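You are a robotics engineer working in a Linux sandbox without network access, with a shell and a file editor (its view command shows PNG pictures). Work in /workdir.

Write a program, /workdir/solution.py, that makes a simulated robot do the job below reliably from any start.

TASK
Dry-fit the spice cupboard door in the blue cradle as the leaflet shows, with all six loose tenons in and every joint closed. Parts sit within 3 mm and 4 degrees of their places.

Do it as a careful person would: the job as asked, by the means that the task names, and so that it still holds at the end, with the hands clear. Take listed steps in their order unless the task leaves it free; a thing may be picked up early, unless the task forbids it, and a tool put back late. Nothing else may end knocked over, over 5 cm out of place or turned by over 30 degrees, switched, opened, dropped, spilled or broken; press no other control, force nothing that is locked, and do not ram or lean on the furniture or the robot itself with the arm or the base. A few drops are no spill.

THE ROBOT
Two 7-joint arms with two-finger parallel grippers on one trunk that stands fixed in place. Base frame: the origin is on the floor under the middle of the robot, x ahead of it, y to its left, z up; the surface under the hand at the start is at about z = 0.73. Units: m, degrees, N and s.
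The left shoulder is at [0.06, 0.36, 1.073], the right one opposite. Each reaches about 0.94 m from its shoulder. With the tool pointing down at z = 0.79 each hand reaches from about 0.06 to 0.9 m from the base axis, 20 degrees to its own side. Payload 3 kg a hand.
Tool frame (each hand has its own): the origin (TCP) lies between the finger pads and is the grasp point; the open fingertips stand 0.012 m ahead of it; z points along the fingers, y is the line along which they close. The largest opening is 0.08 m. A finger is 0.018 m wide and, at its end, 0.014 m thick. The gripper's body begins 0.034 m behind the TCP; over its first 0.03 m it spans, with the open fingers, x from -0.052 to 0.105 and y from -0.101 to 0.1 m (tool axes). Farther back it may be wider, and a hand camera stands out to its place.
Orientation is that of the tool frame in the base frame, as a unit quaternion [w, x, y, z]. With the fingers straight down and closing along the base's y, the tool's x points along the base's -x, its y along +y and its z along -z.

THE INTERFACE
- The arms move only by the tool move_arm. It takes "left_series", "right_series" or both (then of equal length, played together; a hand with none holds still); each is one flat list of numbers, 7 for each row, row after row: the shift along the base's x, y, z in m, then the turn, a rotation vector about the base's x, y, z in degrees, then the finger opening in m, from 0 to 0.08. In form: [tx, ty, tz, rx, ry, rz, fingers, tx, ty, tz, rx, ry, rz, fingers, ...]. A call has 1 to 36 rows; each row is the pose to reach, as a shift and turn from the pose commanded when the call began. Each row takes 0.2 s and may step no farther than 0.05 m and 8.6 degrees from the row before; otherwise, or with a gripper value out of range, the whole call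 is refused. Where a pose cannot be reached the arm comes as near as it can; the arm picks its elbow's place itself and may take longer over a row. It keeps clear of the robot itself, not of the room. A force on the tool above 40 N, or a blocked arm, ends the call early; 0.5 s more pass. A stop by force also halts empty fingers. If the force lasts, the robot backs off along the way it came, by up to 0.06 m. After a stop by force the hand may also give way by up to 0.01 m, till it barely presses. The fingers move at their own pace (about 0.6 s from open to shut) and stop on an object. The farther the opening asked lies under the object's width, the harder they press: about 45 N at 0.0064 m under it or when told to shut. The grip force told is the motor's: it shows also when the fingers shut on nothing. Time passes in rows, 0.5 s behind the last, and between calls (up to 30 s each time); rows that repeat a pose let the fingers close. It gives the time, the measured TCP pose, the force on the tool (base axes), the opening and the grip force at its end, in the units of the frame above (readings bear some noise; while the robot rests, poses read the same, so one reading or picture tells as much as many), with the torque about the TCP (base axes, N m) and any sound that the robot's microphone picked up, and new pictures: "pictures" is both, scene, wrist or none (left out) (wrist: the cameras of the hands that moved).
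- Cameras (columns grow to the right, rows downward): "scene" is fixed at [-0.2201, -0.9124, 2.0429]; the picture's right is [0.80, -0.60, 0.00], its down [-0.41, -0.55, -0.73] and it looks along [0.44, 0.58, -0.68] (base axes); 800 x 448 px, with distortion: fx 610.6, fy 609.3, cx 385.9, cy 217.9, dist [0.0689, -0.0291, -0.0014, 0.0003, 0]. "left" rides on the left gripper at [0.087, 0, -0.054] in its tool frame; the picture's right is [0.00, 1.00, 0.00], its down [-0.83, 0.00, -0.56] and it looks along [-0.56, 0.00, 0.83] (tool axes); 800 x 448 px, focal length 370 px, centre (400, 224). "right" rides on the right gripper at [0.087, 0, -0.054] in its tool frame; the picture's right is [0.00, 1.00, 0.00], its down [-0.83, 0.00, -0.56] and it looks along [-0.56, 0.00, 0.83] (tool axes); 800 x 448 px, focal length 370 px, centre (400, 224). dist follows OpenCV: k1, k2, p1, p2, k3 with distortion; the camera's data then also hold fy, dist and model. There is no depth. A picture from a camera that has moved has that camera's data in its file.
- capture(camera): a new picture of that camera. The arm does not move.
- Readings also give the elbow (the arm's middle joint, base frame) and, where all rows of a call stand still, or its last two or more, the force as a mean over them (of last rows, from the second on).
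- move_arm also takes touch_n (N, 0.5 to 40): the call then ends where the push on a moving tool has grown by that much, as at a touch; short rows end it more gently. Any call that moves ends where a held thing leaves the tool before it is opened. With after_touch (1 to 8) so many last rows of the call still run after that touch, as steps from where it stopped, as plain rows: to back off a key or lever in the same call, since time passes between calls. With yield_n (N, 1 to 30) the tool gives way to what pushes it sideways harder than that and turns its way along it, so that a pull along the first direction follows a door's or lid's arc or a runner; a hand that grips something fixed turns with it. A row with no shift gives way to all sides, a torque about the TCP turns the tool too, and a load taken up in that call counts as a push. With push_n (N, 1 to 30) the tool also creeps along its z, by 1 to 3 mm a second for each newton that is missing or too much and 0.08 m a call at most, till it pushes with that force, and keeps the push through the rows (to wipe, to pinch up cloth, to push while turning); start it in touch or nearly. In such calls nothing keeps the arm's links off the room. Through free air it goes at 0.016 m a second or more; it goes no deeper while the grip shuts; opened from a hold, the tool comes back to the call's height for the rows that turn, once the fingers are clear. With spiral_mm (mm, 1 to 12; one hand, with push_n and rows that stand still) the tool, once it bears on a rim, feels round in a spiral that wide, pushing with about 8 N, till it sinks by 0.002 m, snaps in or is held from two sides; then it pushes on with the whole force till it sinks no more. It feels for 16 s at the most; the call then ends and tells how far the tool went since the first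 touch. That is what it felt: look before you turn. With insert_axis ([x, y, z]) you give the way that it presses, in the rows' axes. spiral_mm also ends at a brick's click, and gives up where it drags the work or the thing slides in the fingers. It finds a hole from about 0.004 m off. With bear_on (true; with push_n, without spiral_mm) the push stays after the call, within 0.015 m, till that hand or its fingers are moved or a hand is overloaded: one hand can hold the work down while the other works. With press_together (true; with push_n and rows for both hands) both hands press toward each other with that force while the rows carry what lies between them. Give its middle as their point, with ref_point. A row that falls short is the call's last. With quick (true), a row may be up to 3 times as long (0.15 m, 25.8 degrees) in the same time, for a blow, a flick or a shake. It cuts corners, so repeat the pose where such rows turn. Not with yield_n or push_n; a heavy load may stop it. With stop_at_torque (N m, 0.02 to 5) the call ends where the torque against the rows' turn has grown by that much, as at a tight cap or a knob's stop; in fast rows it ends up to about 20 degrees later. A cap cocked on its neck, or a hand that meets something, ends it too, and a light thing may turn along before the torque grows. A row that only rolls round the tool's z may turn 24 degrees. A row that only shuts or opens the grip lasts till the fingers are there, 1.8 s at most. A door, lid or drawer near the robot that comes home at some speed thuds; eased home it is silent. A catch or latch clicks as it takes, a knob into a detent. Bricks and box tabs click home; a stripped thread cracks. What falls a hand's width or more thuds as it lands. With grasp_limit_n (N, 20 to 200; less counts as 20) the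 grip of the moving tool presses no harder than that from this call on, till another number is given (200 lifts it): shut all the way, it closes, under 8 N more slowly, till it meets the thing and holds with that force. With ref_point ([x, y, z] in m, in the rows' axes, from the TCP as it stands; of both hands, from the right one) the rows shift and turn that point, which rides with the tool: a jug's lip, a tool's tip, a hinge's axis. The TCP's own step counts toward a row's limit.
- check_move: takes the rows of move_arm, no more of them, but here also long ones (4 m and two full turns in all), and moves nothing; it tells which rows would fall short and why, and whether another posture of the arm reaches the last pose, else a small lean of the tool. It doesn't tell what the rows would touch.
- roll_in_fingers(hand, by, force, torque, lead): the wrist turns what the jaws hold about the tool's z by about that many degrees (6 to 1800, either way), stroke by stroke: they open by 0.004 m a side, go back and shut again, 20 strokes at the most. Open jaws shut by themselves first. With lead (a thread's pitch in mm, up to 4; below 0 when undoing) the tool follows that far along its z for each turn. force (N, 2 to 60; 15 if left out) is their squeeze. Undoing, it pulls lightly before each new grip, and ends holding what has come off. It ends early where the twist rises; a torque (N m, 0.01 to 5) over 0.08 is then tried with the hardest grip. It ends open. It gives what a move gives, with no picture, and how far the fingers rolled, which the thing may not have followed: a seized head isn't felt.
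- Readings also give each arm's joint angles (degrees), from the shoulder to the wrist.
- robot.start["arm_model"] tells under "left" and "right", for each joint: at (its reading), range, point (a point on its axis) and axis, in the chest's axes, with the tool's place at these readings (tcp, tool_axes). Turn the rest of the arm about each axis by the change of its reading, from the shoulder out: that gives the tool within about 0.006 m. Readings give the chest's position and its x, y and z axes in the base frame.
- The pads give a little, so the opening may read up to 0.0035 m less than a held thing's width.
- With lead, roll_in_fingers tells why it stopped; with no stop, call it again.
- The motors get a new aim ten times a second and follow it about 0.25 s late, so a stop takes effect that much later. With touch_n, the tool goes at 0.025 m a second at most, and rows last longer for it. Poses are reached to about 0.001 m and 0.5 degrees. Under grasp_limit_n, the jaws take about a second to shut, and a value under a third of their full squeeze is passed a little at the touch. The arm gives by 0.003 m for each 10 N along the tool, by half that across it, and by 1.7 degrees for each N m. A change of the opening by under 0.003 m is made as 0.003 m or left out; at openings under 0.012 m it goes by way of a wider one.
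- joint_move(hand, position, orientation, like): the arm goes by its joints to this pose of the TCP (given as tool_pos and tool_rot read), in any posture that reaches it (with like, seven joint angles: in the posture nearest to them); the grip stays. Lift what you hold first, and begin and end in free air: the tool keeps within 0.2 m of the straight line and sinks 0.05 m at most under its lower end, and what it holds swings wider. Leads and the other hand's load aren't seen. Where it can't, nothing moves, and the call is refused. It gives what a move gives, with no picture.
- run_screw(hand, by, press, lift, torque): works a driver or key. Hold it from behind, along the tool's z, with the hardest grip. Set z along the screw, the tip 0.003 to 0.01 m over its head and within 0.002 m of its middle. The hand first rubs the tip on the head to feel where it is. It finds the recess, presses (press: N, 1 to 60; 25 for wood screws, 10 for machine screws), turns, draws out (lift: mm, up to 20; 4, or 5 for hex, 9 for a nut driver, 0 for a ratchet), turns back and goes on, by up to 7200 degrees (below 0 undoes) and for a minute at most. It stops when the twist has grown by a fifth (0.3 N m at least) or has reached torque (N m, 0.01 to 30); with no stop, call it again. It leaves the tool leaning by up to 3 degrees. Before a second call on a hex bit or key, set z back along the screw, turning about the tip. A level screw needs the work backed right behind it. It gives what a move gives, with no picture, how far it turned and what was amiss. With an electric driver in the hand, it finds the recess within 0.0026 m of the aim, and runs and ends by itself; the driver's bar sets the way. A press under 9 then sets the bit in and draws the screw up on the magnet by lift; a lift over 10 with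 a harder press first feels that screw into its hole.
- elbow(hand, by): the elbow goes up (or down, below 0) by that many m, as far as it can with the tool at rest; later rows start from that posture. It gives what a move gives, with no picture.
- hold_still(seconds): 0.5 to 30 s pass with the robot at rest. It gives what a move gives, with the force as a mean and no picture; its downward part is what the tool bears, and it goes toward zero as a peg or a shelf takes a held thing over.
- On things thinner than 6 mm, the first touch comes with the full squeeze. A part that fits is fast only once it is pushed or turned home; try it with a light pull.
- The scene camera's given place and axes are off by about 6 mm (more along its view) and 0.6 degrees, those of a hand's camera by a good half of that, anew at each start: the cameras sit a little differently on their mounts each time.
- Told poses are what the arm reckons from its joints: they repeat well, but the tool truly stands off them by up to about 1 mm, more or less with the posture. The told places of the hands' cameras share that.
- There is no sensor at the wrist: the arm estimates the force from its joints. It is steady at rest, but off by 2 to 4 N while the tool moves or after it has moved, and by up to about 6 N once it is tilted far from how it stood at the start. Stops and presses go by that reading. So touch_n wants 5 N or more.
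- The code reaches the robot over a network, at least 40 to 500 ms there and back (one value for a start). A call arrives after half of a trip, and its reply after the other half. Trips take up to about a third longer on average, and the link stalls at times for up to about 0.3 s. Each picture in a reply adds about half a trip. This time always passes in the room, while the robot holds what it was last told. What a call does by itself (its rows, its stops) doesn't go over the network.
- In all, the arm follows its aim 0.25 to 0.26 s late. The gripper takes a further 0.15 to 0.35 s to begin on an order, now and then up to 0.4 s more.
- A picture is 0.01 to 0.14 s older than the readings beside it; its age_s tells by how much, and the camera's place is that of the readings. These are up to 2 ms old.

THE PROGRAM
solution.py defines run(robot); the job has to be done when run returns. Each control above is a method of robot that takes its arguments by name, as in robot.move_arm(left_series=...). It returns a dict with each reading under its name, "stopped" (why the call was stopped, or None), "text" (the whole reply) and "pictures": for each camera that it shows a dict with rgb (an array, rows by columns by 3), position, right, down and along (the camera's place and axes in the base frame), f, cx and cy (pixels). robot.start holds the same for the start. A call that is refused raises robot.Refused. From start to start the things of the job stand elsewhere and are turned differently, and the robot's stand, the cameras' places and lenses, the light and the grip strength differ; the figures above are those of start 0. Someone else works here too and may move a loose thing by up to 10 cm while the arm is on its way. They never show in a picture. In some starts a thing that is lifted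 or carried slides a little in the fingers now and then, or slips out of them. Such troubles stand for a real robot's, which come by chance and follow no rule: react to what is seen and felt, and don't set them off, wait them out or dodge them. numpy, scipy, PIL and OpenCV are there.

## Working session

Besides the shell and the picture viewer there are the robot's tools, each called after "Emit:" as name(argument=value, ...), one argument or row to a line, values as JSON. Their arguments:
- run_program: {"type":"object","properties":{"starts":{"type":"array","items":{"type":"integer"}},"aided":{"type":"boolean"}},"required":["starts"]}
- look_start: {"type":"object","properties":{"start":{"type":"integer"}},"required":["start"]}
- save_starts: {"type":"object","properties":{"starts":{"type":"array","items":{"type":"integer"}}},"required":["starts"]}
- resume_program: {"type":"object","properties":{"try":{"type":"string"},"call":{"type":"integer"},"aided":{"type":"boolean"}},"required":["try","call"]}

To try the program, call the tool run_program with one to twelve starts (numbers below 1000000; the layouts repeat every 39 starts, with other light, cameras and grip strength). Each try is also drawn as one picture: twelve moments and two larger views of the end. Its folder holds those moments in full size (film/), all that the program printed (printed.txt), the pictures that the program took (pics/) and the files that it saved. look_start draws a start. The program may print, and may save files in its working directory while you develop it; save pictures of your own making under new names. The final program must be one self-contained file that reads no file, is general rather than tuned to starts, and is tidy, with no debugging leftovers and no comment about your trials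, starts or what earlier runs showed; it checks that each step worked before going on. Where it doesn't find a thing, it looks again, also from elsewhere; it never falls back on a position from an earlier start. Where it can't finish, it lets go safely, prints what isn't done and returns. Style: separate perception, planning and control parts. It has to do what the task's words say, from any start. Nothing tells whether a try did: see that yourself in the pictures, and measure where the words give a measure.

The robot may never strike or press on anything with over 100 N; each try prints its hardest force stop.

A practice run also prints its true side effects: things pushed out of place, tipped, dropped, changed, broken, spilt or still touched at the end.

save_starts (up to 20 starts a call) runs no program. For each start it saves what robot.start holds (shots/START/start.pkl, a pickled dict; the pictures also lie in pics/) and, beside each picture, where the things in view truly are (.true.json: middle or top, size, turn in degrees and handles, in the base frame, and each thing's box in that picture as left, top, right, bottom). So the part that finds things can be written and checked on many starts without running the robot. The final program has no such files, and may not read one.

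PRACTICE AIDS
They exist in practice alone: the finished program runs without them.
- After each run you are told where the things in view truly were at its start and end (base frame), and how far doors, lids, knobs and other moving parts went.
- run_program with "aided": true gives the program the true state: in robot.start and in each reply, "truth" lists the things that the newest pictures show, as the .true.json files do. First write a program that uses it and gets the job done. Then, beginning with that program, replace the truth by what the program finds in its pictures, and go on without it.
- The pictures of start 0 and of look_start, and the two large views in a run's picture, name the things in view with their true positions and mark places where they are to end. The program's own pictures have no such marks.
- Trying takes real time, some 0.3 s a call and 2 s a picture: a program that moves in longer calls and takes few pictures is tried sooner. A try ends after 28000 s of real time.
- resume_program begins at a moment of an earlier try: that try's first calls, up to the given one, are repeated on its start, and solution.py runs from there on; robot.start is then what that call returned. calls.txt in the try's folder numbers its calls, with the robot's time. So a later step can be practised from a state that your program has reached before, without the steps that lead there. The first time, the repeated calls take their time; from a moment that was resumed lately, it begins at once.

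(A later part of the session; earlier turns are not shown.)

```bash
cd /workdir && for s in 216 219; do echo "#### $s"; grep "NOTE\|MISHAP\|search\|===\|!! st" runs/022_start$s/log.txt | grep -v "tenon at\|recover" | cut -c1-250 | sed -n 3,22p; done
```

```text
#### 216
121 === twin rail at [106.4  78.2  62.7] -> middle rail [  0.    0.  119.5] by left tool [-31.2  -0.1  -0. ] grasp [ 0.   0.  48.5] open 42/20/20 cost 0.0  clock 241.8 real 451
129 NOTE test drop twin rail at [101.9  73.5 178.5]
135 MISHAP a rail's grooves aren't as they seemed from afar
150 search 6 views 7s [('twin rail', [102.0, 74.0, 63.0], 146, 0, ' err[-0.1  0.1  0.9] yaw-1 tilt0'), ('end rail', [-249.0, 206.0, 63.0], -81, 0, ' err[-0.6  0.4  0.8] yaw-0 tilt0')] missing ['end rail']
163 search 6 views 6s [] missing ['end rail']
178 search 7 views 9s [('end rail', [-34.0, 349.0, 63.0], 81, 0, ' err[0.2 0.8 0.6] yaw-0 tilt0')] missing []
179 === twin rail at [101.9  74.1  62.9] -> middle rail [  0.    0.  119.5] by left tool [-33.5  10.1   0. ] grasp [ 0.   0.  49.9] open 42/20/20 cost 1.0  clock 380.5 real 619
205 === end rail at [-33.8 348.8  62.6] -> right rail [   0.  -141.   119.5] by left tool [-99.4  -0.   -0. ] grasp [ 0.   0.  48.5] open 42/20/20 cost 0.0  clock 419.9 real 680
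213 NOTE test drop end rail at [-11.6  22.6 283.8]
217 MISHAP a rail's grooves aren't as they seemed from afar
234 search 7 views 8s [('end rail', [-56.0, 91.0, 20.0], -180, 90, ' err[0.  0.9 0.3] yaw+0 tilt90')] missing ['end rail']
247 search 6 views 6s [] missing ['end rail']
263 search 7 views 10s [] missing ['end rail']
278 search 7 views 9s [('end rail', [-248.0, 206.0, 63.0], -81, 0, ' err[-0.3  0.3  0.7] yaw-0 tilt0')] missing []
278 NOTE planning 9s 
281 === NOTE drag end rail at [-56.   90.9  20.3] by [ 0. 25.  0.] right from [-54.2   8.4  39.3] tool [ -0. -30.   0.]
302 search 7 views 6s [('end rail', [-62.0, 109.0, 18.0], -180, 90, ' err[-0.1 -0.   0.5] yaw+0 tilt90')] missing []
304 === NOTE drag end rail at [-62.1 109.   18.5] by [  -0. -110.    0.] left from [-62.1 191.5  43.3] tool [-0.  0.  0.]
306 MISHAP a rail's grooves aren't as they seemed from afar
323 search 7 views 8s [('end rail', [-62.0, 109.0, 18.0], -180, 90, ' err[-0.   0.   0.4] yaw+0 tilt90'), ('end rail', [-249.0, 206.0, 63.0], -81, 0, ' err[-0.5  0.2  0.7] yaw-0 tilt0')] missing []
#### 219
 50 === twin rail at [111.1 115.   62.9] -> a free spot [-40.  360.   62.5] by left tool [-41.6  -0.    0.1] grasp [ 0.   0.  48.5] open 42/20/20 cost 0.0  clock 142.8 real 281
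141 === end rail at [ 58.4 288.   62.7] -> left rail [  0.  141.  119.5] by left tool [56.4 -0.1  0.1] grasp [ 0.   0.  48.5] open 42/20/20 cost 0.2  clock 314.0 real 547
149 NOTE test drop end rail at [ 44.7 253.8 223.9]
165 MISHAP the left rail isn't in its place
179 search 6 views 7s [('end rail', [45.0, 255.0, 63.0], 24, 0, ' err[ 0.7 -0.1  0.5] yaw+0 tilt0')] missing []
180 === end rail at [ 44.7 254.9  62.5] -> left rail [  0.  141.  119.5] by left tool [24.2  0.   0.1] grasp [ 0.   0.  48.5] open 42/20/20 cost 1.2  clock 400.6 real 646
206 === twin rail at [-40.3 359.8  63. ] -> middle rail [  0.    0.  119.5] by left tool [-90.2   0.1   0.2] grasp [ 0.   0.  48.5] open 42/20/20 cost 0.0  clock 451.2 real 719
214 NOTE test drop twin rail at [-18.4 163.4 283.1]
220 MISHAP a rail's grooves aren't as they seemed from afar
237 search 7 views 8s [('end rail', [-77.0, 179.0, 33.0], -130, 83, ''), ('twin rail', [-226.0, 249.0, 63.0], -128, 0, '')] missing []
237 === end rail at [-77.4 179.2  32.6] -> a free spot [ 80. 300.  10.] by left tool [-40.1  -3.2   8.1] grasp [0.  6.8 0. ] open 80/67/48 cost 7.5  clock 516.1 real 800
239 MISHAP a rail's grooves aren't as they seemed from afar
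254 search 6 views 8s [('twin rail', [-78.0, 179.0, 33.0], 50, 83, ' err[-0.5 -0.1 -0.2] yaw+0 tilt83'), ('end rail', [-226.0, 248.0, 63.0], -128, 0, ' err[-0.5  0.2  0.6] yaw-0 tilt0')] missing []
254 === twin rail at [-77.5 178.9  32.8] -> a free spot [ 80. 300.  10.] by left tool [-40.1  -3.3   8.3] grasp [  0.  -10.2  -0. ] open 80/67/48 cost 10.4  clock 566.4 real 856
270 MISHAP a rail's grooves aren't as they seemed from afar
286 search 7 views 8s [('end rail', [75.0, 291.0, 11.0], -2, 90, ' err[ 17.1   4.4 -51.3] yaw-59 tilt0'), ('twin rail', [-226.0, 248.0, 63.0], -128, 0, '')] missing []
286 === end rail at [ 75.1 291.4  10.7] -> the other hand [-150.    42.5  240. ] by left tool [-92.    0.1   0.3] grasp [-0.  -3.2 31.2] open 70/48/48 cost 3.4  clock 648.0 real 968
289 MISHAP a rail's grooves aren't as they seemed from afar
305 search 7 views 7s [('end rail', [75.0, 291.0, 11.0], -2, 90, ' err[ 17.1   4.4 -51.2] yaw-59 tilt0'), ('twin rail', [-226.0, 248.0, 63.0], -128, 0, '')] missing []
305 === end rail at [ 75.1 291.4  10.8] -> the other hand [-150.    42.5  330. ] by left tool [-92.    0.2   0.3] grasp [-0.  -3.2 31.2] open 70/48/48 cost 3.6  clock 698.8 real 1022
```

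```bash
cd /workdir && for s in 212 218 220 214 217; do echo "#### $s"; grep "NOTE\|MISHAP\|search\|===\|!! st" runs/022_start$s/log.txt | grep -v "tenon at\|recover" | sed -n '/=== panel/,$p' | cut -c1-175 | head -$([ $s = 214 -o $s = 217 ] && echo 7 || echo 11); done
```

```text
#### 212
365 === panel at [ -12.9 -290.9   73. ] -> left panel [  0.   70.5 118. ] by left tool [-90.2 -10.    1.9] grasp [ 0.   0.  56.4] open 47/25/6 cost 3.9  clock 727.3 real 1130
371 NOTE test drop panel at [ -16.9 -289.2  199.3]
391 MISHAP the left panel isn't in its place
409 search 7 views 7s [] missing ['panel']
424 search 7 views 6s [] missing ['panel']
437 search 6 views 6s [('panel', [-2.0, -67.0, 125.0], 89, 2, '')] missing []
438 === panel at [ -2.2 -66.8 124.7] -> left panel [  0.   70.5 118. ] by left tool [-90.7  -0.2   2. ] grasp [ 0.  0. 55.] open 28/6/6 cost 0.9  clock 899.0 real 1312
442 MISHAP the fingers didn't close on the panel
456 search 6 views 6s [] missing ['panel']
471 search 7 views 5s [] missing ['panel']
484 search 6 views 6s [('panel', [-3.0, -68.0, 125.0], 90, 3, '')] missing []
#### 218
412 === panel at [ -12.9 -289.9   73. ] -> the other opening [  0.  -70.5 118. ] by right tool [ 90.6 -20.   -2.8] grasp [ 0.   0.  57.4] open 28/6/6 cost 3.0  clock 854.0 rea
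418 NOTE test drop panel at [  -7.6 -165.1  291. ]
435 === panel at [ -0.2 -70.8 118. ] -> left panel [  0.   70.5 118. ] by left tool [-90.2   0.    0. ] grasp [ 0.  0. 55.] open 28/6/6 cost 0.0  clock 897.8 real 1372
439 MISHAP the fingers didn't close on the panel
453 search 6 views 5s [] missing ['panel']
453 search 6 views 10s [] missing ['panel', 'tenon']
466 search 6 views 9s [] missing ['panel', 'tenon']
479 search 6 views 10s [('panel', [7.0, -70.0, 127.0], 94, 5, '')] missing ['tenon']
495 search 7 views 7s [] missing ['tenon']
508 search 6 views 6s [] missing ['tenon']
526 search 7 views 4s [] missing ['tenon']
#### 220
478 === panel at [ -13.3 -290.1   73. ] -> left panel [  0.   70.5 118. ] by right tool [ 91.2 -20.1  -2.6] grasp [-25.   -0.   57.4] open 28/6/6 cost 5.0  clock 1045.3 real 1
484 NOTE test drop panel at [ -15.6 -288.5  168.3]
504 MISHAP the left panel isn't in its place
521 search 6 views 5s [] missing ['panel']
531 search 4 views 3s [] missing ['panel']
545 search 7 views 8s [('panel', [1.0, -69.0, 126.0], 90, 2, '')] missing []
553 MISHAP the right panel isn't in its place
568 search 6 views 5s [] missing ['panel']
578 search 4 views 8s [] missing ['panel']
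593 search 7 views 7s [('panel', [-0.0, -68.0, 125.0], 91, 1, '')] missing []
594 === panel at [ -0.2 -67.6 125.5] -> right panel [  0.  -70.5 118. ] by right tool [90.5 -0.9  0.4] grasp [ 0.  0. 55.] open 28/6/6 cost 1.1  clock 1318.2 real 1783
#### 214
396 === panel at [ -12.2 -290.9   73. ] -> left panel [  0.   70.5 118. ] by right tool [89.6 -0.  -0.7] grasp [ 0.  0. 55.] open 28/6/6 cost 0.0  clock 830.9 real 1194
402 NOTE test drop panel at [ -15.2 -289.1  229.8]
422 MISHAP the left panel isn't in its place
441 search 7 views 7s [] missing ['panel']
454 search 6 views 7s [] missing ['panel']
469 search 7 views 8s [('panel', [1.0, -70.0, 126.0], 90, 1, '')] missing []
477 MISHAP the right panel isn't in its place
#### 217
387 === panel at [ -12.9 -289.8   73. ] -> left panel [  0.   70.5 118. ] by left tool [-89.9   0.1   2.8] grasp [ 0.  0. 55.] open 28/6/6 cost 1.2  clock 811.9 real 1193
394 NOTE test drop panel at [ -14.  -289.3  281.1]
414 MISHAP the left panel isn't in its place
432 search 7 views 5s [('panel', [-15.0, -293.0, 74.0], 90, 8, ' err[-2.2 -3.   1. ] yaw+0 tilt2')] missing []
432 === panel at [ -15.2 -293.    74. ] -> right panel [  0.  -70.5 118. ] by left tool [-90.7  -3.6   5.5] grasp [ 0.   0.  56.4] open 28/6/6 cost 1.5  clock 893.5 real 1282
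457 NOTE impasse enough for this test
```

```bash
cd /workdir && for s in 211 212 213 214 217 218 220; do echo "#### $s"; grep "NOTE\|MISHAP\|search\|===\|!! st" runs/022_start$s/log.txt | grep -v "tenon at\|recover\|hand over" | sed '/=== panel/,$d' | sed -n '/test drop/,$p' | sed 's/ grasp .*//; s/ views [0-9]*s//; s/, . err.*missing/ missing/; s/  */ /g' | cut -c1-125 | grep -v "isn't in its place\|grooves"; done
```

```text
#### 211
135 NOTE test drop twin rail at [ 25.4 191.1 178.7]
165 search 6 [('twin rail', [74.0, 251.0, 11.0], -34, 90 missing []
165 === twin rail at [ 73.7 251. 11.2] -> the other hand [-150. -59. 240.] by left tool [-123.8 0.4 -0.8]
207 === end rail at [-239.8 67.9 62.9] -> right rail [ 0. -141. 119.5] by right tool [123.9 0. -0. ]
215 NOTE test drop end rail at [-143.3 -15.5 178.7]
246 search 6 [] missing ['end rail']
259 search 5 [] missing ['end rail']
275 search 7 [] missing ['end rail']
290 search 7 [] missing ['end rail']
306 search 7 [] missing ['end rail']
325 search 7 [] missing ['end rail']
340 search 7 [] missing ['end rail']
343 === end rail at [-240.1 250.3 63. ] -> left rail [ 0. 141. 119.5] by left tool [-76.4 0.1 0.1]
372 NOTE planning 0s none
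372 MISHAP no way is seen to get the right rail into place
387 search 6 [] missing ['end rail']
401 search 5 [] missing ['end rail']
418 search 7 [] missing ['end rail']
433 search 7 [] missing ['end rail']
449 search 7 [] missing ['end rail']
468 search 7 [] missing ['end rail']
483 search 7 [] missing ['end rail']
483 NOTE planning 0s none
483 MISHAP no way is seen to get the right rail into place
498 search 6 [] missing ['end rail']
512 search 5 [] missing ['end rail']
529 search 7 [] missing ['end rail']
544 search 7 [] missing ['end rail']
560 search 7 [] missing ['end rail']
579 search 7 [] missing ['end rail']
594 search 7 [] missing ['end rail']
594 NOTE planning 0s none
594 NOTE impasse no way is seen to get the right rail into place
#### 212
130 NOTE test drop end rail at [ 0. 174.5 223. ]
162 search 7 [('end rail', [20.0, 243.0, 39.0], 121, 68 missing []
162 === end rail at [ 19.5 243.2 38.6] -> the other hand [-150. -158.7 170. ] by left tool [31.3 2.4 14.5]
204 === twin rail at [-86. 362.5 62.9] -> middle rail [ 0. 0. 119.5] by left tool [-10.2 -0.1 0.1]
212 NOTE test drop twin rail at [-57.5 240.3 223.5]
242 search 6 [('twin rail', [-58.0, 242.0, 94.0], -37, 0 missing []
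242 === twin rail at [-58. 241.6 94.2] -> middle rail [ 0. 0. 119.5] by left tool [-37.1 -10.1 0.1]
266 === end rail at [-205.1 267.1 63. ] -> left rail [ 0. 141. 119.5] by left tool [70.5 -0.1 0. ]
275 NOTE test drop end rail at [-97.9 201.1 178.3]
307 search 7 [('end rail', [-183.0, 221.0, 24.0], -53, 90 missing []
307 === end rail at [-182.8 221.4 23.8] -> the other hand [-150. -158.7 170. ] by left tool [-13.2 0.1 0.1]
338 === end rail at [-220.3 209.9 62.7] -> left rail [ 0. 141. 119.5] by left tool [90.1 -0. 0. ]
#### 213
153 NOTE test drop twin rail at [ 70.5 63.8 178.7]
183 search 6 [('twin rail', [120.0, 5.0, 10.0], 63, 90 missing []
183 === twin rail at [119.9 5. 10.3] -> a free spot [ 80. 300. 10.] by left tool [152.7 20.4 -0. ]
188 MISHAP the left hand doesn't get to its place
200 search 4 [('twin rail', [121.0, 5.0, 10.0], 63, 89 missing []
201 === twin rail at [120.5 5. 9.7] -> a free spot [ 80. 300. 10.] by left tool [152.2 20.7 -1.1]
232 search 7 [('twin rail', [80.0, 299.0, 11.0], 0, 90 missing []
232 === twin rail at [ 79.9 299.1 10.8] -> the other hand [-150. -8.5 330. ] by left tool [-90.1 -9.9 0.5]
275 === end rail at [-43.8 349.8 63.2] -> left rail [ 0. 141. 119.5] by left tool [17.2 -0.1 0.2]
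283 NOTE test drop end rail at [-44.8 349.1 213.3]
#### 214
136 NOTE test drop end rail at [-126. 193.8 159.9]
167 search 6 [] missing ['end rail']
180 search 6 [('end rail', [-126.0, 195.0, 63.0], -176, 0 missing []
180 === end rail at [-125.8 194.6 62.7] -> right rail [ 0. -141. 119.5] by right tool [-176.3 0. -0. ]
206 === twin rail at [-79.3 361.5 62.7] -> middle rail [ 0. 0. 119.5] by left tool [-49.9 0. 0.1]
214 NOTE test drop twin rail at [-72.5 328.2 223.2]
247 search 7 [] missing ['twin rail']
260 search 6 [] missing ['twin rail']
275 search 7 [] missing ['twin rail']
290 search 7 [('twin rail', [-53.0, 418.0, 11.0], 2, 90 missing []
290 === twin rail at [-53.4 418.2 10.7] -> the other hand [-150. -8.5 170. ] by left tool [-88.3 0.2 -0.2]
332 === end rail at [-198.7 212.6 62.8] -> left rail [ 0. 141. 119.5] by left tool [-116.8 0. 0. ]
340 NOTE test drop end rail at [-199.2 211.8 151.7]
370 search 6 [('end rail', [-199.0, 212.0, 63.0], -118, 0 missing []
371 === end rail at [-199.2 212.4 62.6] -> left rail [ 0. 141. 119.5] by left tool [-117.9 0.1 0. ]
#### 217
131 NOTE test drop end rail at [ 76.8 69.9 178.9]
150 search 6 [('end rail', [44.0, 38.0, 48.0], 121, 52 missing ['twin rail', 'end rail']
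163 search 6 [] missing ['twin rail', 'end rail']
176 search 6 [] missing ['twin rail', 'end rail']
191 search 7 [('twin rail', [-232.0, 228.0, 63.0], 77, 0 missing ['end rail']
204 search 6 [] missing ['end rail']
222 search 7 [('end rail', [-27.0, 356.0, 63.0], -159, 0 missing []
225 === end rail at [44.2 38.2 48.2] -> right rail [ 0. -141. 119.5] by left tool [-153.2 51.6 -5.6]
251 === end rail at [-26.8 356.4 63.1] -> left rail [ 0. 141. 119.5] by left tool [-158.9 0.1 -0.1]
260 NOTE test drop end rail at [-19.6 292.4 179. ]
292 search 7 [('end rail', [-19.0, 292.0, 95.0], -139, 0 missing []
292 === end rail at [-19.2 292.3 94.7] -> left rail [ 0. 141. 119.5] by left tool [-139. 0.2 0.1]
318 === twin rail at [-233.2 228.5 62.8] -> middle rail [ 0. 0. 119.5] by left tool [-103.2 0. -0.1]
326 NOTE test drop twin rail at [-162.8 160. 178.5]
345 search 6 [('twin rail', [-217.0, 236.0, 10.0], -168, 90 missing []
345 === twin rail at [-217.5 235.8 10.4] -> the other hand [-150. -157.2 170. ] by left tool [-78.3 20.1 -0.7]
#### 218
131 NOTE test drop twin rail at [ 74.5 266.9 213.2]
152 search 6 [] missing ['end rail', 'end rail', 'twin rail']
165 search 6 [] missing ['end rail', 'end rail', 'twin rail']
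178 search 6 [('end rail', [-225.0, 271.0, 63.0], -14, 0 missing ['end rail', 'twin rail']
194 search 7 [] missing ['end rail', 'twin rail']
213 search 7 [('twin rail', [75.0, 268.0, 63.0], 116, 0 missing []
216 === twin rail at [ 75.4 267.6 63.1] -> middle rail [ 0. 0. 119.5] by left tool [-63.7 -10. 0.1]
244 === end rail at [-34.2 351.3 63.2] -> left rail [ 0. 141. 119.5] by left tool [-154.3 0.1 -0. ]
252 NOTE test drop end rail at [-17. 245.7 178.4]
284 search 7 [('end rail', [-17.0, 246.0, 95.0], -122, 0 missing []
284 === end rail at [-17.3 246.4 94.9] -> left rail [ 0. 141. 119.5] by left tool [-122.3 -9.8 0.1]
310 === end rail at [-225.8 270.9 62.6] -> right rail [ 0. -141. 119.5] by left tool [166. -10. 0.]
318 NOTE test drop end rail at [-105.6 51.3 178. ]
335 search 5 [('end rail', [-38.0, 43.0, 48.0], 97, 53 missing []
336 === end rail at [-37.9 43.4 48.2] -> the other hand [-150. -111.6 330. ] by right tool [-169. 37. 7.1]
359 MISHAP the left hand doesn't get to its place
383 search 7 [('end rail', [-200.0, -60.0, 63.0], 1, 0 missing []
385 === end rail at [-200.3 -59.6 62.6] -> right rail [ 0. -141. 119.5] by right tool [ 0.7 10. 0. ]
#### 220
154 NOTE test drop end rail at [ 75. 189.5 178.3]
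184 search 6 [('end rail', [76.0, 189.0, 63.0], -144, 0 missing []
184 === end rail at [ 75.8 189.4 62.7] -> left rail [ 0. 141. 119.5] by left tool [-144.4 10. -0. ]
213 === twin rail at [-40.6 360.7 62.7] -> middle rail [ 0. 0. 119.5] by left tool [-89.9 -10. -0.1]
221 NOTE test drop twin rail at [-40.6 359.5 159.3]
251 search 6 [] missing ['twin rail']
261 search 4 [] missing ['twin rail']
275 search 7 [] missing ['twin rail']
291 search 7 [('twin rail', [-3.0, -3.0, 122.0], 87, 12, '')] missing []
293 === twin rail at [ -3.1 -3.2 121.5] -> middle rail [ 0. 0. 119.5] by left tool [-93.9 1.2 3.5]
295 MISHAP the twin rail isn't where it was
309 search 6 [] missing ['twin rail']
319 search 4 [] missing ['twin rail']
333 search 7 [] missing ['twin rail']
349 search 7 [] missing ['twin rail']
368 search 7 [('twin rail', [-40.0, 360.0, 63.0], 90, 0 missing []
371 === twin rail at [-40.4 360.2 62.8] -> middle rail [ 0. 0. 119.5] by left tool [-89.7 -9.9 0.1]
400 === end rail at [-220.7 305.1 63. ] -> right rail [ 0. -141. 119.5] by left tool [-67.4 -19.8 -0. ]
408 NOTE test drop end rail at [-102.4 65.2 284. ]
420 MISHAP the left hand doesn't get to its place
436 search 6 [('end rail', [-37.0, 55.0, 48.0], 85, 52 missing []
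438 === end rail at [-36.6 54.7 48.2] -> the other hand [-150. -9.7 170. ] by left tool [ -6.3 -18.5 4.3]
```

```bash
cd /workdir && wc -l src/*.py && cat build.sh && cat dev/tail.py && cat src/a_geometry.py src/b_kit.py
```

```text
   174 src/a_geometry.py
   149 src/b_kit.py
   377 src/c_fit.py
   266 src/d_find.py
   239 src/d_scene.py
   678 src/e_plan.py
   184 src/f_arm.py
   452 src/g_job.py
  2519 total
#!/bin/bash
# ./build.sh final | ./build.sh ['{drops}' [seats after which to stop]]
cd /workdir
if [ "$1" = final ]; then cat src/*.py > solution.py; else cat src/*.py dev/tail.py | sed "s/^#DROPS#/_DROPS = ${1:-dict()}/; s/^#STOP#/_STOP = ${2:-99}/" > solution.py; fi
python3 -c "import ast;ast.parse(open('solution.py').read())" && wc -l solution.py


# ---- development logging ----
import pickle, time, traceback
np.set_printoptions(precision=1, suppress=True, linewidth=200)
_LOG = {"calls": [], "looks": []}
_T0 = time.time()
_NAMES = {"bottom stile": "grooved stile", "top stile": "grooved stile", "end rail": "end rail", "twin rail": "twin groove rail",
          "tenon": "loose tenon", "panel": "painted door panel"}
def _out(*a):
    with open("log.txt", "a") as f: print("%3d" % len(_LOG["calls"]), *a, file=f)
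def _strip(r):
    r = dict(r); r["pictures"] = {k: {a: b for a, b in v.items() if a != "rgb"} for k, v in r.get("pictures", {}).items()}
    return r
_SEEN = []
def _track(r):
    for t in r.get("truth", []) if r.get("pictures") else []:
        if "centre" not in t or "tilt" not in t: continue
        c = np.array(t["centre"]); same = [s for s in _SEEN if s["name"] == t["name"]]
        if not any(np.linalg.norm(c - s["centre"]) < 0.004 and abs(s["tilt"] - t["tilt"]) < 4 for s in same):
            near = min(np.linalg.norm(c - r[h + "_tool_pos"]) for h in HANDS)
            if same and len(_LOG["calls"]) and near > 0.085 and _LOG.get("origin") is not None and np.linalg.norm((c - _LOG["origin"]) * (1, 0, 0)) > 0.004:
                _out("   truth new:", t["name"], (c - _LOG["origin"]) * 1000, t["yaw"], t["tilt"])
            _SEEN.append(t)
class _Robot:
    def __init__(self, robot):
        self._r, self.start, self.Refused, self.last = robot, robot.start, robot.Refused, robot.start
        _LOG["start"] = _strip(robot.start); _track(robot.start)
    def __getattr__(self, name):
        def call(**kw):
            r = self.last = getattr(self._r, name)(**kw)
            _LOG["calls"].append((name, kw, _strip(r)))
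            _track(r)
            extra = r["text"].split("chest axes")[-1].split("\n", 1)[1:] 
            extra = [l for l in (extra[0].split("\n") if extra else []) if l and "truth" not in l and not l.startswith(("pictures", "picture"))]
            if r.get("stopped") or extra or r.get("sound"): _out("   !!", r.get("stopped"), r.get("sound"), str(extra)[:400])
            return r
        return call
def _truth(robot, kind, pose, kit, ever=False):
    T = [t for t in (_SEEN if ever else robot.last.get("truth", [])) if t["name"] == _NAMES.get(kind)]
    if not T or _LOG.get("origin") is None: return ""
    p = pose.t + _LOG["origin"]
    t = min(T, key=lambda t: np.linalg.norm(np.array(t["centre"]) - p))
    d = (p - t["centre"]) * 1000
    return "" if np.linalg.norm(d) > 120 else " err%s yaw%+.0f tilt%d" % (d, (pose.yaw - t["yaw"] + 90) % 180 - 90, t["tilt"] % 180)
def _p(pose): return (pose.t.copy(), pose.R.copy())
def _wrap(cls, name):
    def deco(f):
        old = getattr(cls, name); setattr(cls, name, lambda *a, **k: f(old, *a, **k))
    return deco
@_wrap(Arm, "look")
def _(old, arm):
    v = old(arm); v.call = len(_LOG["calls"])
    for t in arm.robot.last.get("truth", []):
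        if t["name"] == "door cradle": _LOG["origin"] = np.array([*t["centre"][:2], 0.739])
    return v
@_wrap(Job, "observe")
def _(old, job, arm, *a, **k):
    parts = list(job.scene.parts); before = {p: p.pose for p in parts}
    focus = [p for p in parts if p.holder or (not p.holder and np.any(p.doubt > 0.45 * p.play) and np.linalg.norm((p.pose.t - arm.tool.t)[:2]) < 0.05)]
    state = lambda: [(p.kind, _p(p.pose), p.play.copy(), p.holder and (p.holder.hand, _p(p.holder.tool), _p(p.as_put)), p in focus, p.doubt.copy()) for p in parts]
    rec = {"before": state(), "hand": arm.hand, "mount": _p(arm.calibration.mount), "kit": _p(arm.calibration.kit)}
    view, ev = old(job, arm, *a, **k)
    rec.update(call=view.call, after=state(), arm_error=_p(view.arm_error), evidence=[(ev[p].points, ev[p].agreeing) if p in ev else None for p in parts]); _LOG["looks"].append(rec)
    s = "look %s tcp%s arm%s kit %d/%.2f" % (arm.hand[0], view.tool.t * 1000, view.arm_error.t * 1000, ev[job.scene.kit].points, ev[job.scene.kit].share)
    for p in dict.fromkeys(focus):
        if p not in ev or not ev[p].points: continue
        pose = p.place
        moved = (p.as_put if p.holder else before[p]).step_to(p.pose) / spread(1, 1)
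        s += "\n        %s%s%s %d/%.2f at%s moved%s%s" % ("SLID " if p.holder and abs(moved[2]) > 1.5 else "", "HELD " if p.holder else "", p.kind, ev[p].points, ev[p].share, pose.t * 1000, moved, _truth(arm.robot, p.kind, pose, arm.calibration.kit))
    low = ["%s(%d,%d) %d/%.2f" % (p.kind, *(p.pose.t[:2] * 1000), e.points, e.share) for p, e in ev.items() if p not in focus and e.points >= 20 and e.share < 0.5]
    _out(s + ("\n        low: " + ", ".join(low) if low else ""))
    return view, ev
@_wrap(Scene, "calibrate")
def _(old, scene, views):
    e = old(scene, views); c = views[0].calibration
    _out("calibrated", views[0].hand, len(views), "views %d/%.2f" % (e.points, e.share), "mount", c.told_mount.step_to(c.mount) / spread(1, 1), "kit", c.kit.t * 1000, rotvec_of(c.kit.R) / DEG,
         "arm mean", np.mean([v.arm_error.t for v in views], axis=0) * 1000, "sd", np.std([v.arm_error.t for v in views], axis=0) * 1000)
    return e
@_wrap(Scene, "search")
def _(old, scene, views, *a, **k):
    n = len(scene.parts); t = time.time(); want = list(scene.missing)
    _LOG.setdefault("searches", []).append({"calls": [v.call for v in views], "errors": [_p(v.arm_error) for v in views], "parts": [(p.kind, _p(p.pose), p.play) for p in scene.parts], "missing": want, "args": a[:1], "leaflet": _p(scene.leaflet.pose)})
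    found = old(scene, views, *a, **k)
    if want: _out("search", len(views), "views %.0fs" % (time.time() - t), [(p.kind, np.round(p.pose.t * 1000).tolist(), round(p.pose.yaw), round(p.pose.lean), _truth(_ROBOT[0], p.kind, p.pose, None, True)) for p in scene.parts[n:]], "missing", scene.missing)
    return found
@_wrap(Job, "slide")
def _(old, job, arm, d):
    _out("=== NOTE drag", d.part.kind, "at", d.part.pose.t * 1000, "by", d.shift * 1000, d.hand, "from", (d.part.pose @ d.start).t * 1000, "tool", Rotation.from_matrix((d.part.pose @ d.start).R @ DOWN).as_euler("ZYX", degrees=True))
    return old(job, arm, d)
@_wrap(Job, "pick")
def _(old, job, arm, t):
    e = Rotation.from_matrix((t.part.pose @ t.grasp.pose).R @ DOWN).as_euler("ZYX", degrees=True)
    _out("=== %s at %s -> %s %s by %s tool %s grasp %s open %.0f/%.0f/%.0f cost %.1f  clock %s real %.0f" % (t.part.kind, t.part.pose.t * 1000, t.seat.name, t.seat.pose.t * 1000, t.hand, e, t.grasp.pose.t * 1000, t.opening * 1000, t.grasp.span * 1000, t.grasp.width * 1000, t.cost, arm.robot.last["clock"], time.time() - _T0))
    return old(job, arm, t)
@_wrap(Job, "hand_over")
def _(old, job, arm, t):
    _out("NOTE hand over", t.part.kind, "to", t.onward.seat.name, "at", t.seat.pose.t * 1000, "axes", (t.seat.pose @ t.grasp.pose).R[:, 2], (t.seat.pose @ t.onward.grasp.pose).R[:, 2])
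    return old(job, arm, t)
@_wrap(Scene, "catch")
def _(old, scene, part, view, *a):
    before = part.pose; e = old(scene, part, view, *a)
    _out("   catch", part.kind, "%d/%.2f" % (e.points, e.share), "moved", before.step_to(part.pose) / spread(1, 1), _truth(_ROBOT[0], part.kind, part.place, None)); return e
@_wrap(Planner, "next_move")
def _(old, pl, seats, loose):
    t0 = time.time(); t = old(pl, seats, loose)
    if t is None or time.time() - t0 > 8: _out("NOTE planning %.0fs" % (time.time() - t0), "none" if t is None else "")
    _LOG.setdefault("plans", []).append({"call": len(_LOG["calls"]), "parts": [(p.kind, _p(p.pose), p.play, p in loose) for p in pl.scene.parts], "seats": [s.name for s in seats], "kits": {h: _p(c.kit) for h, c in pl.calibrations.items()}, "leaflet": _p(pl.scene.leaflet.pose)})
    return t
@_wrap(Arm, "push")
def _(old, arm, pose, *levels, **k):
    r = old(arm, pose, *levels, **k); _out("   push %.1f -> %.1f off %s F%s" % (levels[-1] * 1000, r * 1000, (arm.tool.t - pose.t)[:2] * 1000, arm.reading[arm.hand + "_contact_force"]), "at", pose.t[:2] * 1000); return r
@_wrap(Job, "press")
def _(old, job, arm, seat, *a):
    r = old(job, arm, seat, *a); _out("PRESSED", seat.name, "proud %.1f" % (r * 1000)); return r
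@_wrap(Arm, "grip")
def _(old, arm, opening):
    r = old(arm, opening); _out("   grip %.0f gap %.1f force %s" % (opening * 1000, arm.gap * 1000, arm.reading[arm.hand + "_finger_force"])); return r
@_wrap(Mishap, "__init__")
def _(old, self, *a):
    _out("MISHAP", *a); old(self, *a)
@_wrap(Impasse, "__init__")
def _(old, self, *a):
    _out("NOTE impasse", *a); old(self, *a)
@_wrap(Arm, "untwist")
def _(old, arm):
    j = np.round(arm.reading[arm.hand + "_joint angles"]); old(arm); _out("untwist", arm.hand, j, "->", np.round(arm.reading[arm.hand + "_joint angles"]), (arm.told.t - parking_pose(arm.hand).t) * 1000)
@_wrap(Job, "recover")
def _(old, job):
    t = job.part
    _out("NOTE recover", t and t.kind, "held" if t and t.holder else "", [(a.hand[0], (a.tool.t * 1000).round(), round(a.gap * 1000, 1)) for a in job.arms.values() if not a.parked], "clock", _ROBOT[0].last["clock"])
    return old(job)
_ROBOT = []
_DROPS = {}
#DROPS#
_PICKS = [0]
@_wrap(Job, "travel")
def _(old, job, arm, goal, load=None):
    if load and _DROPS:
        _PICKS[0] += 1
        key = (load.kind, sum(1 for s in job.seats if s.part))
        share = _DROPS.pop(key, None) or _DROPS.pop(key[1], None)
        if share:
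            arm.frame = arm.calibration.kit
            rows = arm.rows(job.planner.way(arm.hand, arm.tool, goal, max(arm.opening, arm.gap), load), 0.035)
            share = share if share < 1 else np.random.default_rng(int(abs(_ROBOT[0].start["left_tool_pos"][0]) * 1e6) + _PICKS[0]).uniform(0.1, 0.7)
            n = max(int(len(rows) * share), 1)
            arm.play(rows[:n]); _out("NOTE test drop", load.kind, "at", load.place.t * 1000)
            arm.grip(arm.gap + 0.012); arm.grip(0); arm.play(rows[n:]); return
    return old(job, arm, goal, load)
_run = run
def run(robot):
    try:
        _ROBOT.append(_Robot(robot)); _run(_ROBOT[0])
    except Exception:
        traceback.print_exc(); _out(traceback.format_exc())
    finally:
        _out("end real %.0f" % (time.time() - _T0), "clock", _ROBOT[0].last["clock"]); pickle.dump(_LOG, open("log.pkl", "wb"))
_STOP = 99
#STOP#
@_wrap(Job, "advance")
def _(old, job):
    if sum(1 for s in job.seats if s.part) >= _STOP: raise Impasse("enough for this test")
    return old(job)
"""Dry-fit the spice cupboard door in the blue cradle, in the order of the leaflet.

The file has four parts: geometry (shapes of the kit), perception (fitting those
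shapes to the hand cameras' pictures), planning (grasps, reach, clearance) and
control (arm moves and the job itself).

Poses of things are kept in the kit frame: origin on the board under the middle
of the cradle, x away from the robot, y along the cradle to the left, z up.
Lengths are in m, angles in degrees unless a name says otherwise.
"""
import functools
import itertools
from contextlib import suppress

import cv2
import numpy as np
from scipy.spatial import cKDTree
from scipy.spatial.transform import Rotation

# =============================================================================
# Geometry
# =============================================================================

MM = 0.001
DEG = np.pi / 180
X, Y, Z = np.eye(3)


def rotation(rotvec):
    return Rotation.from_rotvec(np.array(rotvec, float)).as_matrix()


def rotvec_of(matrix):
    return Rotation.from_matrix(matrix).as_rotvec()


def turn(axis, degrees):
    return rotation(axis * degrees * DEG)


def unit(v):
    return v / np.maximum(np.linalg.norm(v, axis=-1, keepdims=True), 1e-12)


def first(things):
    return next(filter(None, things), None)


class Pose:
    """A rigid transform; `a @ b` chains two of them and `a(points)` maps points."""

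    def __init__(self, t=(0, 0, 0), R=None):
        self.t = np.array(t, float)
        self.R = np.eye(3) if R is None else np.array(R, float)

    def __matmul__(self, other):
        return Pose(self.R @ other.t + self.t, self.R @ other.R)

    def __call__(self, points):
        return np.asarray(points) @ self.R.T + self.t

    @property
    def inv(self):
        return Pose(-self.R.T @ self.t, self.R.T)

    @property
    def yaw(self):
        return np.arctan2(self.R[1, 0], self.R[0, 0]) / DEG

    @property
    def lean(self):
        """Angle between this pose's z axis and the vertical."""
        return np.arccos(np.clip(self.R[2, 2], -1, 1)) / DEG

    def shifted(self, by):
        return Pose(self.t + by, self.R)

    def nudged(self, step):
        """Moved by a shift and a turn (radians), both in its own axes."""
        return self @ Pose(step[:3], rotation(step[3:]))

    def step_to(self, other):
        rel = self.inv @ other
        return np.r_[rel.t, rotvec_of(rel.R)]


def upright(x, y, z, yaw=0.0):
    return Pose((x, y, z), turn(Z, yaw))


class Shape:
    """Straight edges (to match pictures) and solid boxes (for hiding and clearance).

    An edge holds its two ends, the normals of the two faces that meet there and
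    its rounding radius. The builders take millimetres.
    """

    def __init__(self):
        self.edges = np.zeros((0, 4, 3))
        self.radii = np.zeros(0)
        self.boxes = np.zeros((0, 2, 3))

    @property
    def vagueness(self):
        """How far from its place each edge may appear: rounded ones, and feet in their own shadow, the most."""
        foot = (np.abs(self.edges[:, :2, 2]).max(1) < 1.5 * MM) & (self.edges[:, 2:, 2].min(1) < -0.9)
        return 0.04 * MM + 0.12 * self.radii + 0.5 * MM * foot

    def edge(self, a, b, n1, n2, radius=0.0):
        row = [np.array(a) * MM, np.array(b) * MM, n1, n2]
        self.edges = np.concatenate([self.edges, [row]])
        self.radii = np.append(self.radii, radius * MM)

    def solid(self, xs, ys, zs):
        box = np.sort(np.array([xs, ys, zs], float), axis=1).T * MM
        self.boxes = np.concatenate([self.boxes, [box]])
        return self

    def prism(self, outline, axis, span, radius=0.0):
        """Edges of an outline, given in the two axes that follow `axis`, drawn out along it."""
        w, u, v = np.roll(np.eye(3), -axis, axis=0)
        corners = np.array([a * u + b * v for a, b in outline])
        following = np.roll(corners, -1, axis=0)
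        sense = np.sign(np.cross(corners, following).sum(axis=0) @ w)
        normals = unit(np.cross(following - corners, w)) * sense
        low, high = sorted(span)
        for i, (a, b) in enumerate(zip(corners, following)):
            self.edge(a + low * w, b + low * w, normals[i], -w, radius)
            self.edge(a + high * w, b + high * w, normals[i], w, radius)
            if np.cross(normals[i - 1], normals[i]) @ w * sense > 0:
                self.edge(a + low * w, a + high * w, normals[i - 1], normals[i], radius)
        return self

    def block(self, xs, ys, zs, radius=0.0):
        (x0, x1), (y0, y1), span = [(min(s) + radius, max(s) - radius) for s in (xs, ys, zs)]
        self.prism([(x0, y0), (x1, y0), (x1, y1), (x0, y1)], 2, span, radius)
        return self.solid(*[(min(s) + radius / 2, max(s) - radius / 2) for s in (xs, ys, zs)])

    def line(self, a, b, z):
        """An edge drawn on a level face: the top face if z is above zero, else the bottom."""
        up = Z * np.sign(z)
        self.edge((*a, z), (*b, z), up, up)

    def mouth(self, x, y, size_x, size_y, z):
        """The rim of a rectangular pocket."""
        corners = [(x + i * size_x / 2, y + j * size_y / 2) for i, j in ((-1, -1), (1, -1), (1, 1), (-1, 1))]
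        for a, b in zip(corners, corners[1:] + corners[:1]):
            self.line(a, b, z)
        return self


class Boxes:
    """A set of turned boxes, made from pairs of a pose and the boxes that stand at it."""

    def __init__(self, *groups):
        self.centres = np.concatenate([pose(boxes.mean(1)) for pose, boxes in groups])
        self.axes = np.concatenate([np.tile(pose.R.T, (len(boxes), 1, 1)) for pose, boxes in groups])
        self.halves = np.concatenate([(boxes[:, 1] - boxes[:, 0]) / 2 for _, boxes in groups])

    @property
    def extents(self):
        return (self.halves[:, None] @ np.abs(self.axes))[:, 0]

    def clearance(self, other):
        """A lower bound of the distance to another set; negative if the two overlap."""
        between = self.centres[:, None] - other.centres
        gaps = (np.abs(between) - self.extents[:, None] - other.extents).max(-1)
        i, j = np.nonzero(gaps < max(gaps.min(), 0) + 0.045)
        mine, theirs = self.axes[i], other.axes[j]
        crossed = np.cross(mine[:, :, None], theirs[:, None]).reshape(-1, 9, 3)
        tests = np.concatenate([mine, theirs, unit(crossed + 1e-9)], axis=1).swapaxes(1, 2)
        extent = self.halves[i, None] @ np.abs(mine @ tests) + other.halves[j, None] @ np.abs(theirs @ tests)
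        gaps[i, j] = (np.abs(between[i, j, None] @ tests) - extent).max((1, 2))
        return gaps.min()

SIZES = {kind: np.array(size) * MM for kind, size in {
    "bottom stile": (330, 20, 45), "top stile": (330, 20, 45),
    "end rail": (48, 20, 125), "twin rail": (48, 20, 125),
    "tenon": (22, 8, 40), "panel": (104, 6, 138)}.items()}
RAILS = ("end rail", "twin rail")
GRIP_DEPTHS = {kind: 16.3 * MM if kind == "tenon" else 26 * MM for kind in SIZES}
JOINTS = (141, 0, -141)
MORTISE_LENGTH, MORTISE_WIDTH, GROOVE_WIDTH, GROOVE_DEPTH = 23, 8.5, 7, 8
BOARD_X, BOARD_Y, BOARD_THICKNESS = (-250, 130), (-460, 460), 9
TENON_POCKETS = list(itertools.product((-180, -125), (-245, -292, -339)))
PANEL_SLOTS = [(-10, -290), (50, -290)]
STILE_NOTCHES = {"bottom stile": -190, "top stile": -120}
RACK_FLOOR = 4
TABLE_HEIGHT = 0.73
LEAFLET_LEAN = Pose(R=turn(Y, 28))


def inset(points):
    """How far points lie inside the board's outline."""
    low, high = np.array([BOARD_X, BOARD_Y]).T * MM
    return np.minimum(points[..., :2] - low, high - points[..., :2]).min(-1)


def kit_shape():
    """The board with the cradle and the racks that are fixed on it."""
    kit = Shape().block((-50, 50), (-185, 185), (0, 12), 1)
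    for end in (-1, 1):
        for side in (-1, 1):
            cheek = [(12, side * 10.7), (31, side * 10.7), (36, side * 13.4), (36, side * 24), (12, side * 32)]
            kit.prism(cheek, 1, (end * 80, end * 130)).solid((side * 10.7, side * 25), (end * 80, end * 130), (12, 33))
        stop = [(end * y, z) for y, z in ((166, 12), (166, 31), (170, 36), (182, 36), (182, 12))]
        kit.prism(stop, 0, (-20, 20)).solid((-20, 20), (end * 166, end * 182), (12, 33))
        teeth = ((-215, -201), (-179, -131), (-109, -95))
        comb = [(z, x) for left, right in teeth for z, x in ((RACK_FLOOR, left), (18, left), (18, right), (RACK_FLOOR, right))]
        kit.prism([(0, -215), *comb[1:-1], (0, -95)], 1, (end * 98, end * 122))
        for xs, top in [((-215, -95), RACK_FLOOR)] + [(xs, 18) for xs in teeth]:
            kit.solid(xs, (end * 98, end * 122), (0, top))
    kit.block((-170, 10), (230, 310), (0, 32))
    for x in (-15, -80, -145):
        kit.mouth(x, 270, 22.4, 50.4, 32)
    kit.block((-28, 68), (-358, -222), (0, 28))
    for x, y in PANEL_SLOTS:
        kit.mouth(x, y, 8.4, 107, 28)
    kit.block((-200, -105), (-364, -220), (0, 19))
    for x, y in TENON_POCKETS:
        kit.mouth(x, y, 10.4, 24.4, 19)
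    kit.mouth(np.mean(BOARD_X), 0, np.ptp(BOARD_X), np.ptp(BOARD_Y), 0.01)
    return kit.solid(BOARD_X, BOARD_Y, (-BOARD_THICKNESS, 0))


def stile_shape(groove_face):
    """A stile with its groove and mortises on top (1) or underneath (-1)."""
    top, floor = 22.5 * groove_face, (22.5 - GROOVE_DEPTH) * groove_face
    long, wide, groove = MORTISE_LENGTH / 2, MORTISE_WIDTH / 2, GROOVE_WIDTH / 2
    stile = Shape().prism([(-165, -10), (165, -10), (165, 10), (-165, 10)], 2, (-22.5, 22.5))
    stile.solid((-165, 165), (-10, 10), (-top, floor))
    for side in (-1, 1):
        stile.solid((-165, 165), (side * groove, side * 10), (floor, top))
        stile.solid((side * (JOINTS[0] + long), side * 165), (-10, 10), (floor, top))
        stile.line((side * (JOINTS[0] + long), -wide), (side * (JOINTS[0] + long), wide), top)
        for joint in JOINTS:
            stile.line((joint - long, side * wide), (joint + long, side * wide), top)
        for x in (long, JOINTS[0] - long):
            stile.line((side * x, -groove), (side * x, groove), floor)
        for end in (-1, 1):
            stile.line((end * long, side * groove), (end * (JOINTS[0] - long), side * groove), top)
    return stile


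def rail_shape(grooved):
    """A rail with a mortise in each end and a groove in the edges listed (1 for +x, -1 for -x)."""
    rail, outline, groove, floor = Shape(), [], GROOVE_WIDTH / 2, 24 - GROOVE_DEPTH
    for side in (1, -1):
        notch = [(24, -groove), (floor, -groove), (floor, groove), (24, groove)] if side in grooved else []
        outline += [(side * x, side * y) for x, y in [(24, -10), *notch, (24, 10)]]
        rail.solid((-24, 24), (side * groove, side * 10), (-62.5, 62.5))
        rail.mouth(0, 0, MORTISE_LENGTH, MORTISE_WIDTH, side * 62.5)
    rail.solid((-floor if -1 in grooved else -24, floor), (-10, 10), (-62.5, 62.5))
    return rail.prism(outline, 2, (-62.5, 62.5))


def hand_shape(closed, opened):
    """The hand with a margin around it, its fingers anywhere between two openings."""
    hand = Shape().solid((-24, 24), (-106, 106), (-54, -29)).solid((-35, 35), (-106, 106), (-110, -48))
    hand.solid((64, 114), (-18, 18), (-110, -49)).solid((-60, 64), (-22, 22), (-110, -47))
    hand.solid((-55, 55), (-55, 55), (-170, -100))
    inner, outer = closed / MM / 2 + 1, opened / MM / 2
    for side in (-1, 1):
        hand.solid((-10, 10), (side * inner, side * (outer + 17)), (-10, 13))
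        hand.solid((-13, 13), (side * inner, side * (outer + 31)), (-34, -8))
    return hand


def finger_shape(gap):
    """Generous solids around both fingers, in the tool frame."""
    shape, half = Shape(), gap / MM / 2
    for side in (-1, 1):
        shape.solid((-10.5, 10.5), (side * (half + 0.8), side * (half + 17)), (-10, 14))
        shape.solid((-13, 13), (side * (half + 5), side * (half + 32)), (-40, -4))
    return shape


def fingertip_shape():
    """The lines that a hand camera sees on its own fully open fingers, in the tool frame."""
    lines = [((41.5, 8.1), (52, 8.1)), ((41, -6.9), (49, -6.9)), ((49.1, 8.1), (49.1, -6.9)), ((53.9, 4), (54, -8))]
    fingertips = Shape()
    for side, line in itertools.product((-1, 1), lines):
        fingertips.edge(*[(9.45, side * y, z) for y, z in line], X, X)
    return fingertips


SHAPES = {
    "kit": kit_shape(), "fingertips": fingertip_shape(),
    "table": Shape().solid((-600, 600), (-800, 800), (-50, -BOARD_THICKNESS)),
    "leaflet": Shape().solid((0, 100), (-290, 290), (0, 305)), "label": Shape().solid((-246, -223), (317, 445), (0, 2)),
    "bottom stile": stile_shape(1), "top stile": stile_shape(-1),
    "end rail": rail_shape((1,)), "twin rail": rail_shape((1, -1)),
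    "tenon": Shape().block((-11, 11), (-4, 4), (-20, 20), 2.2),
    "panel": Shape().block((-52, 52), (-3, 3), (-69, 69), 2)}
HALF_TURNS = [Pose(R=np.diag(signs)) for signs in ((1, 1, 1), (-1, -1, 1), (1, -1, -1), (-1, 1, -1))]
SYMMETRIES = {kind: HALF_TURNS[:2] if "stile" in kind else HALF_TURNS[::2] if kind == "end rail" else HALF_TURNS
              for kind in SIZES}
"""The half turns that leave a part looking as it did."""


def bounds(kind):
    return np.array([[-SIZES[kind] / 2, SIZES[kind] / 2]])


def corners(kind):
    return np.array(list(itertools.product(*bounds(kind)[0].T)))


def mismatch(pose, other, kind, symmetries):
    """How far the corners of a part lie apart between two poses, but for these symmetries."""
    points = corners(kind)
    return min(np.linalg.norm((pose @ half_turn)(points) - other(points), axis=1).max() for half_turn in symmetries)


def standing(kind, x, y, floor, yaw=90.0):
    """The pose of a part that stands on a floor; millimetres."""
    return upright(x * MM, y * MM, floor * MM + SIZES[kind][2] / 2, yaw)


RACK_PLACES = ([("tenon", standing("tenon", x, y, RACK_FLOOR)) for x, y in TENON_POCKETS]
               + [("panel", standing("panel", x, y, RACK_FLOOR)) for x, y in PANEL_SLOTS]
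               + [(kind, standing(kind, x, 0, RACK_FLOOR)) for kind, x in STILE_NOTCHES.items()])
RACK_DEPTHS = {"tenon": 15 * MM, "panel": 24 * MM, "bottom stile": 14 * MM, "top stile": 14 * MM}
```

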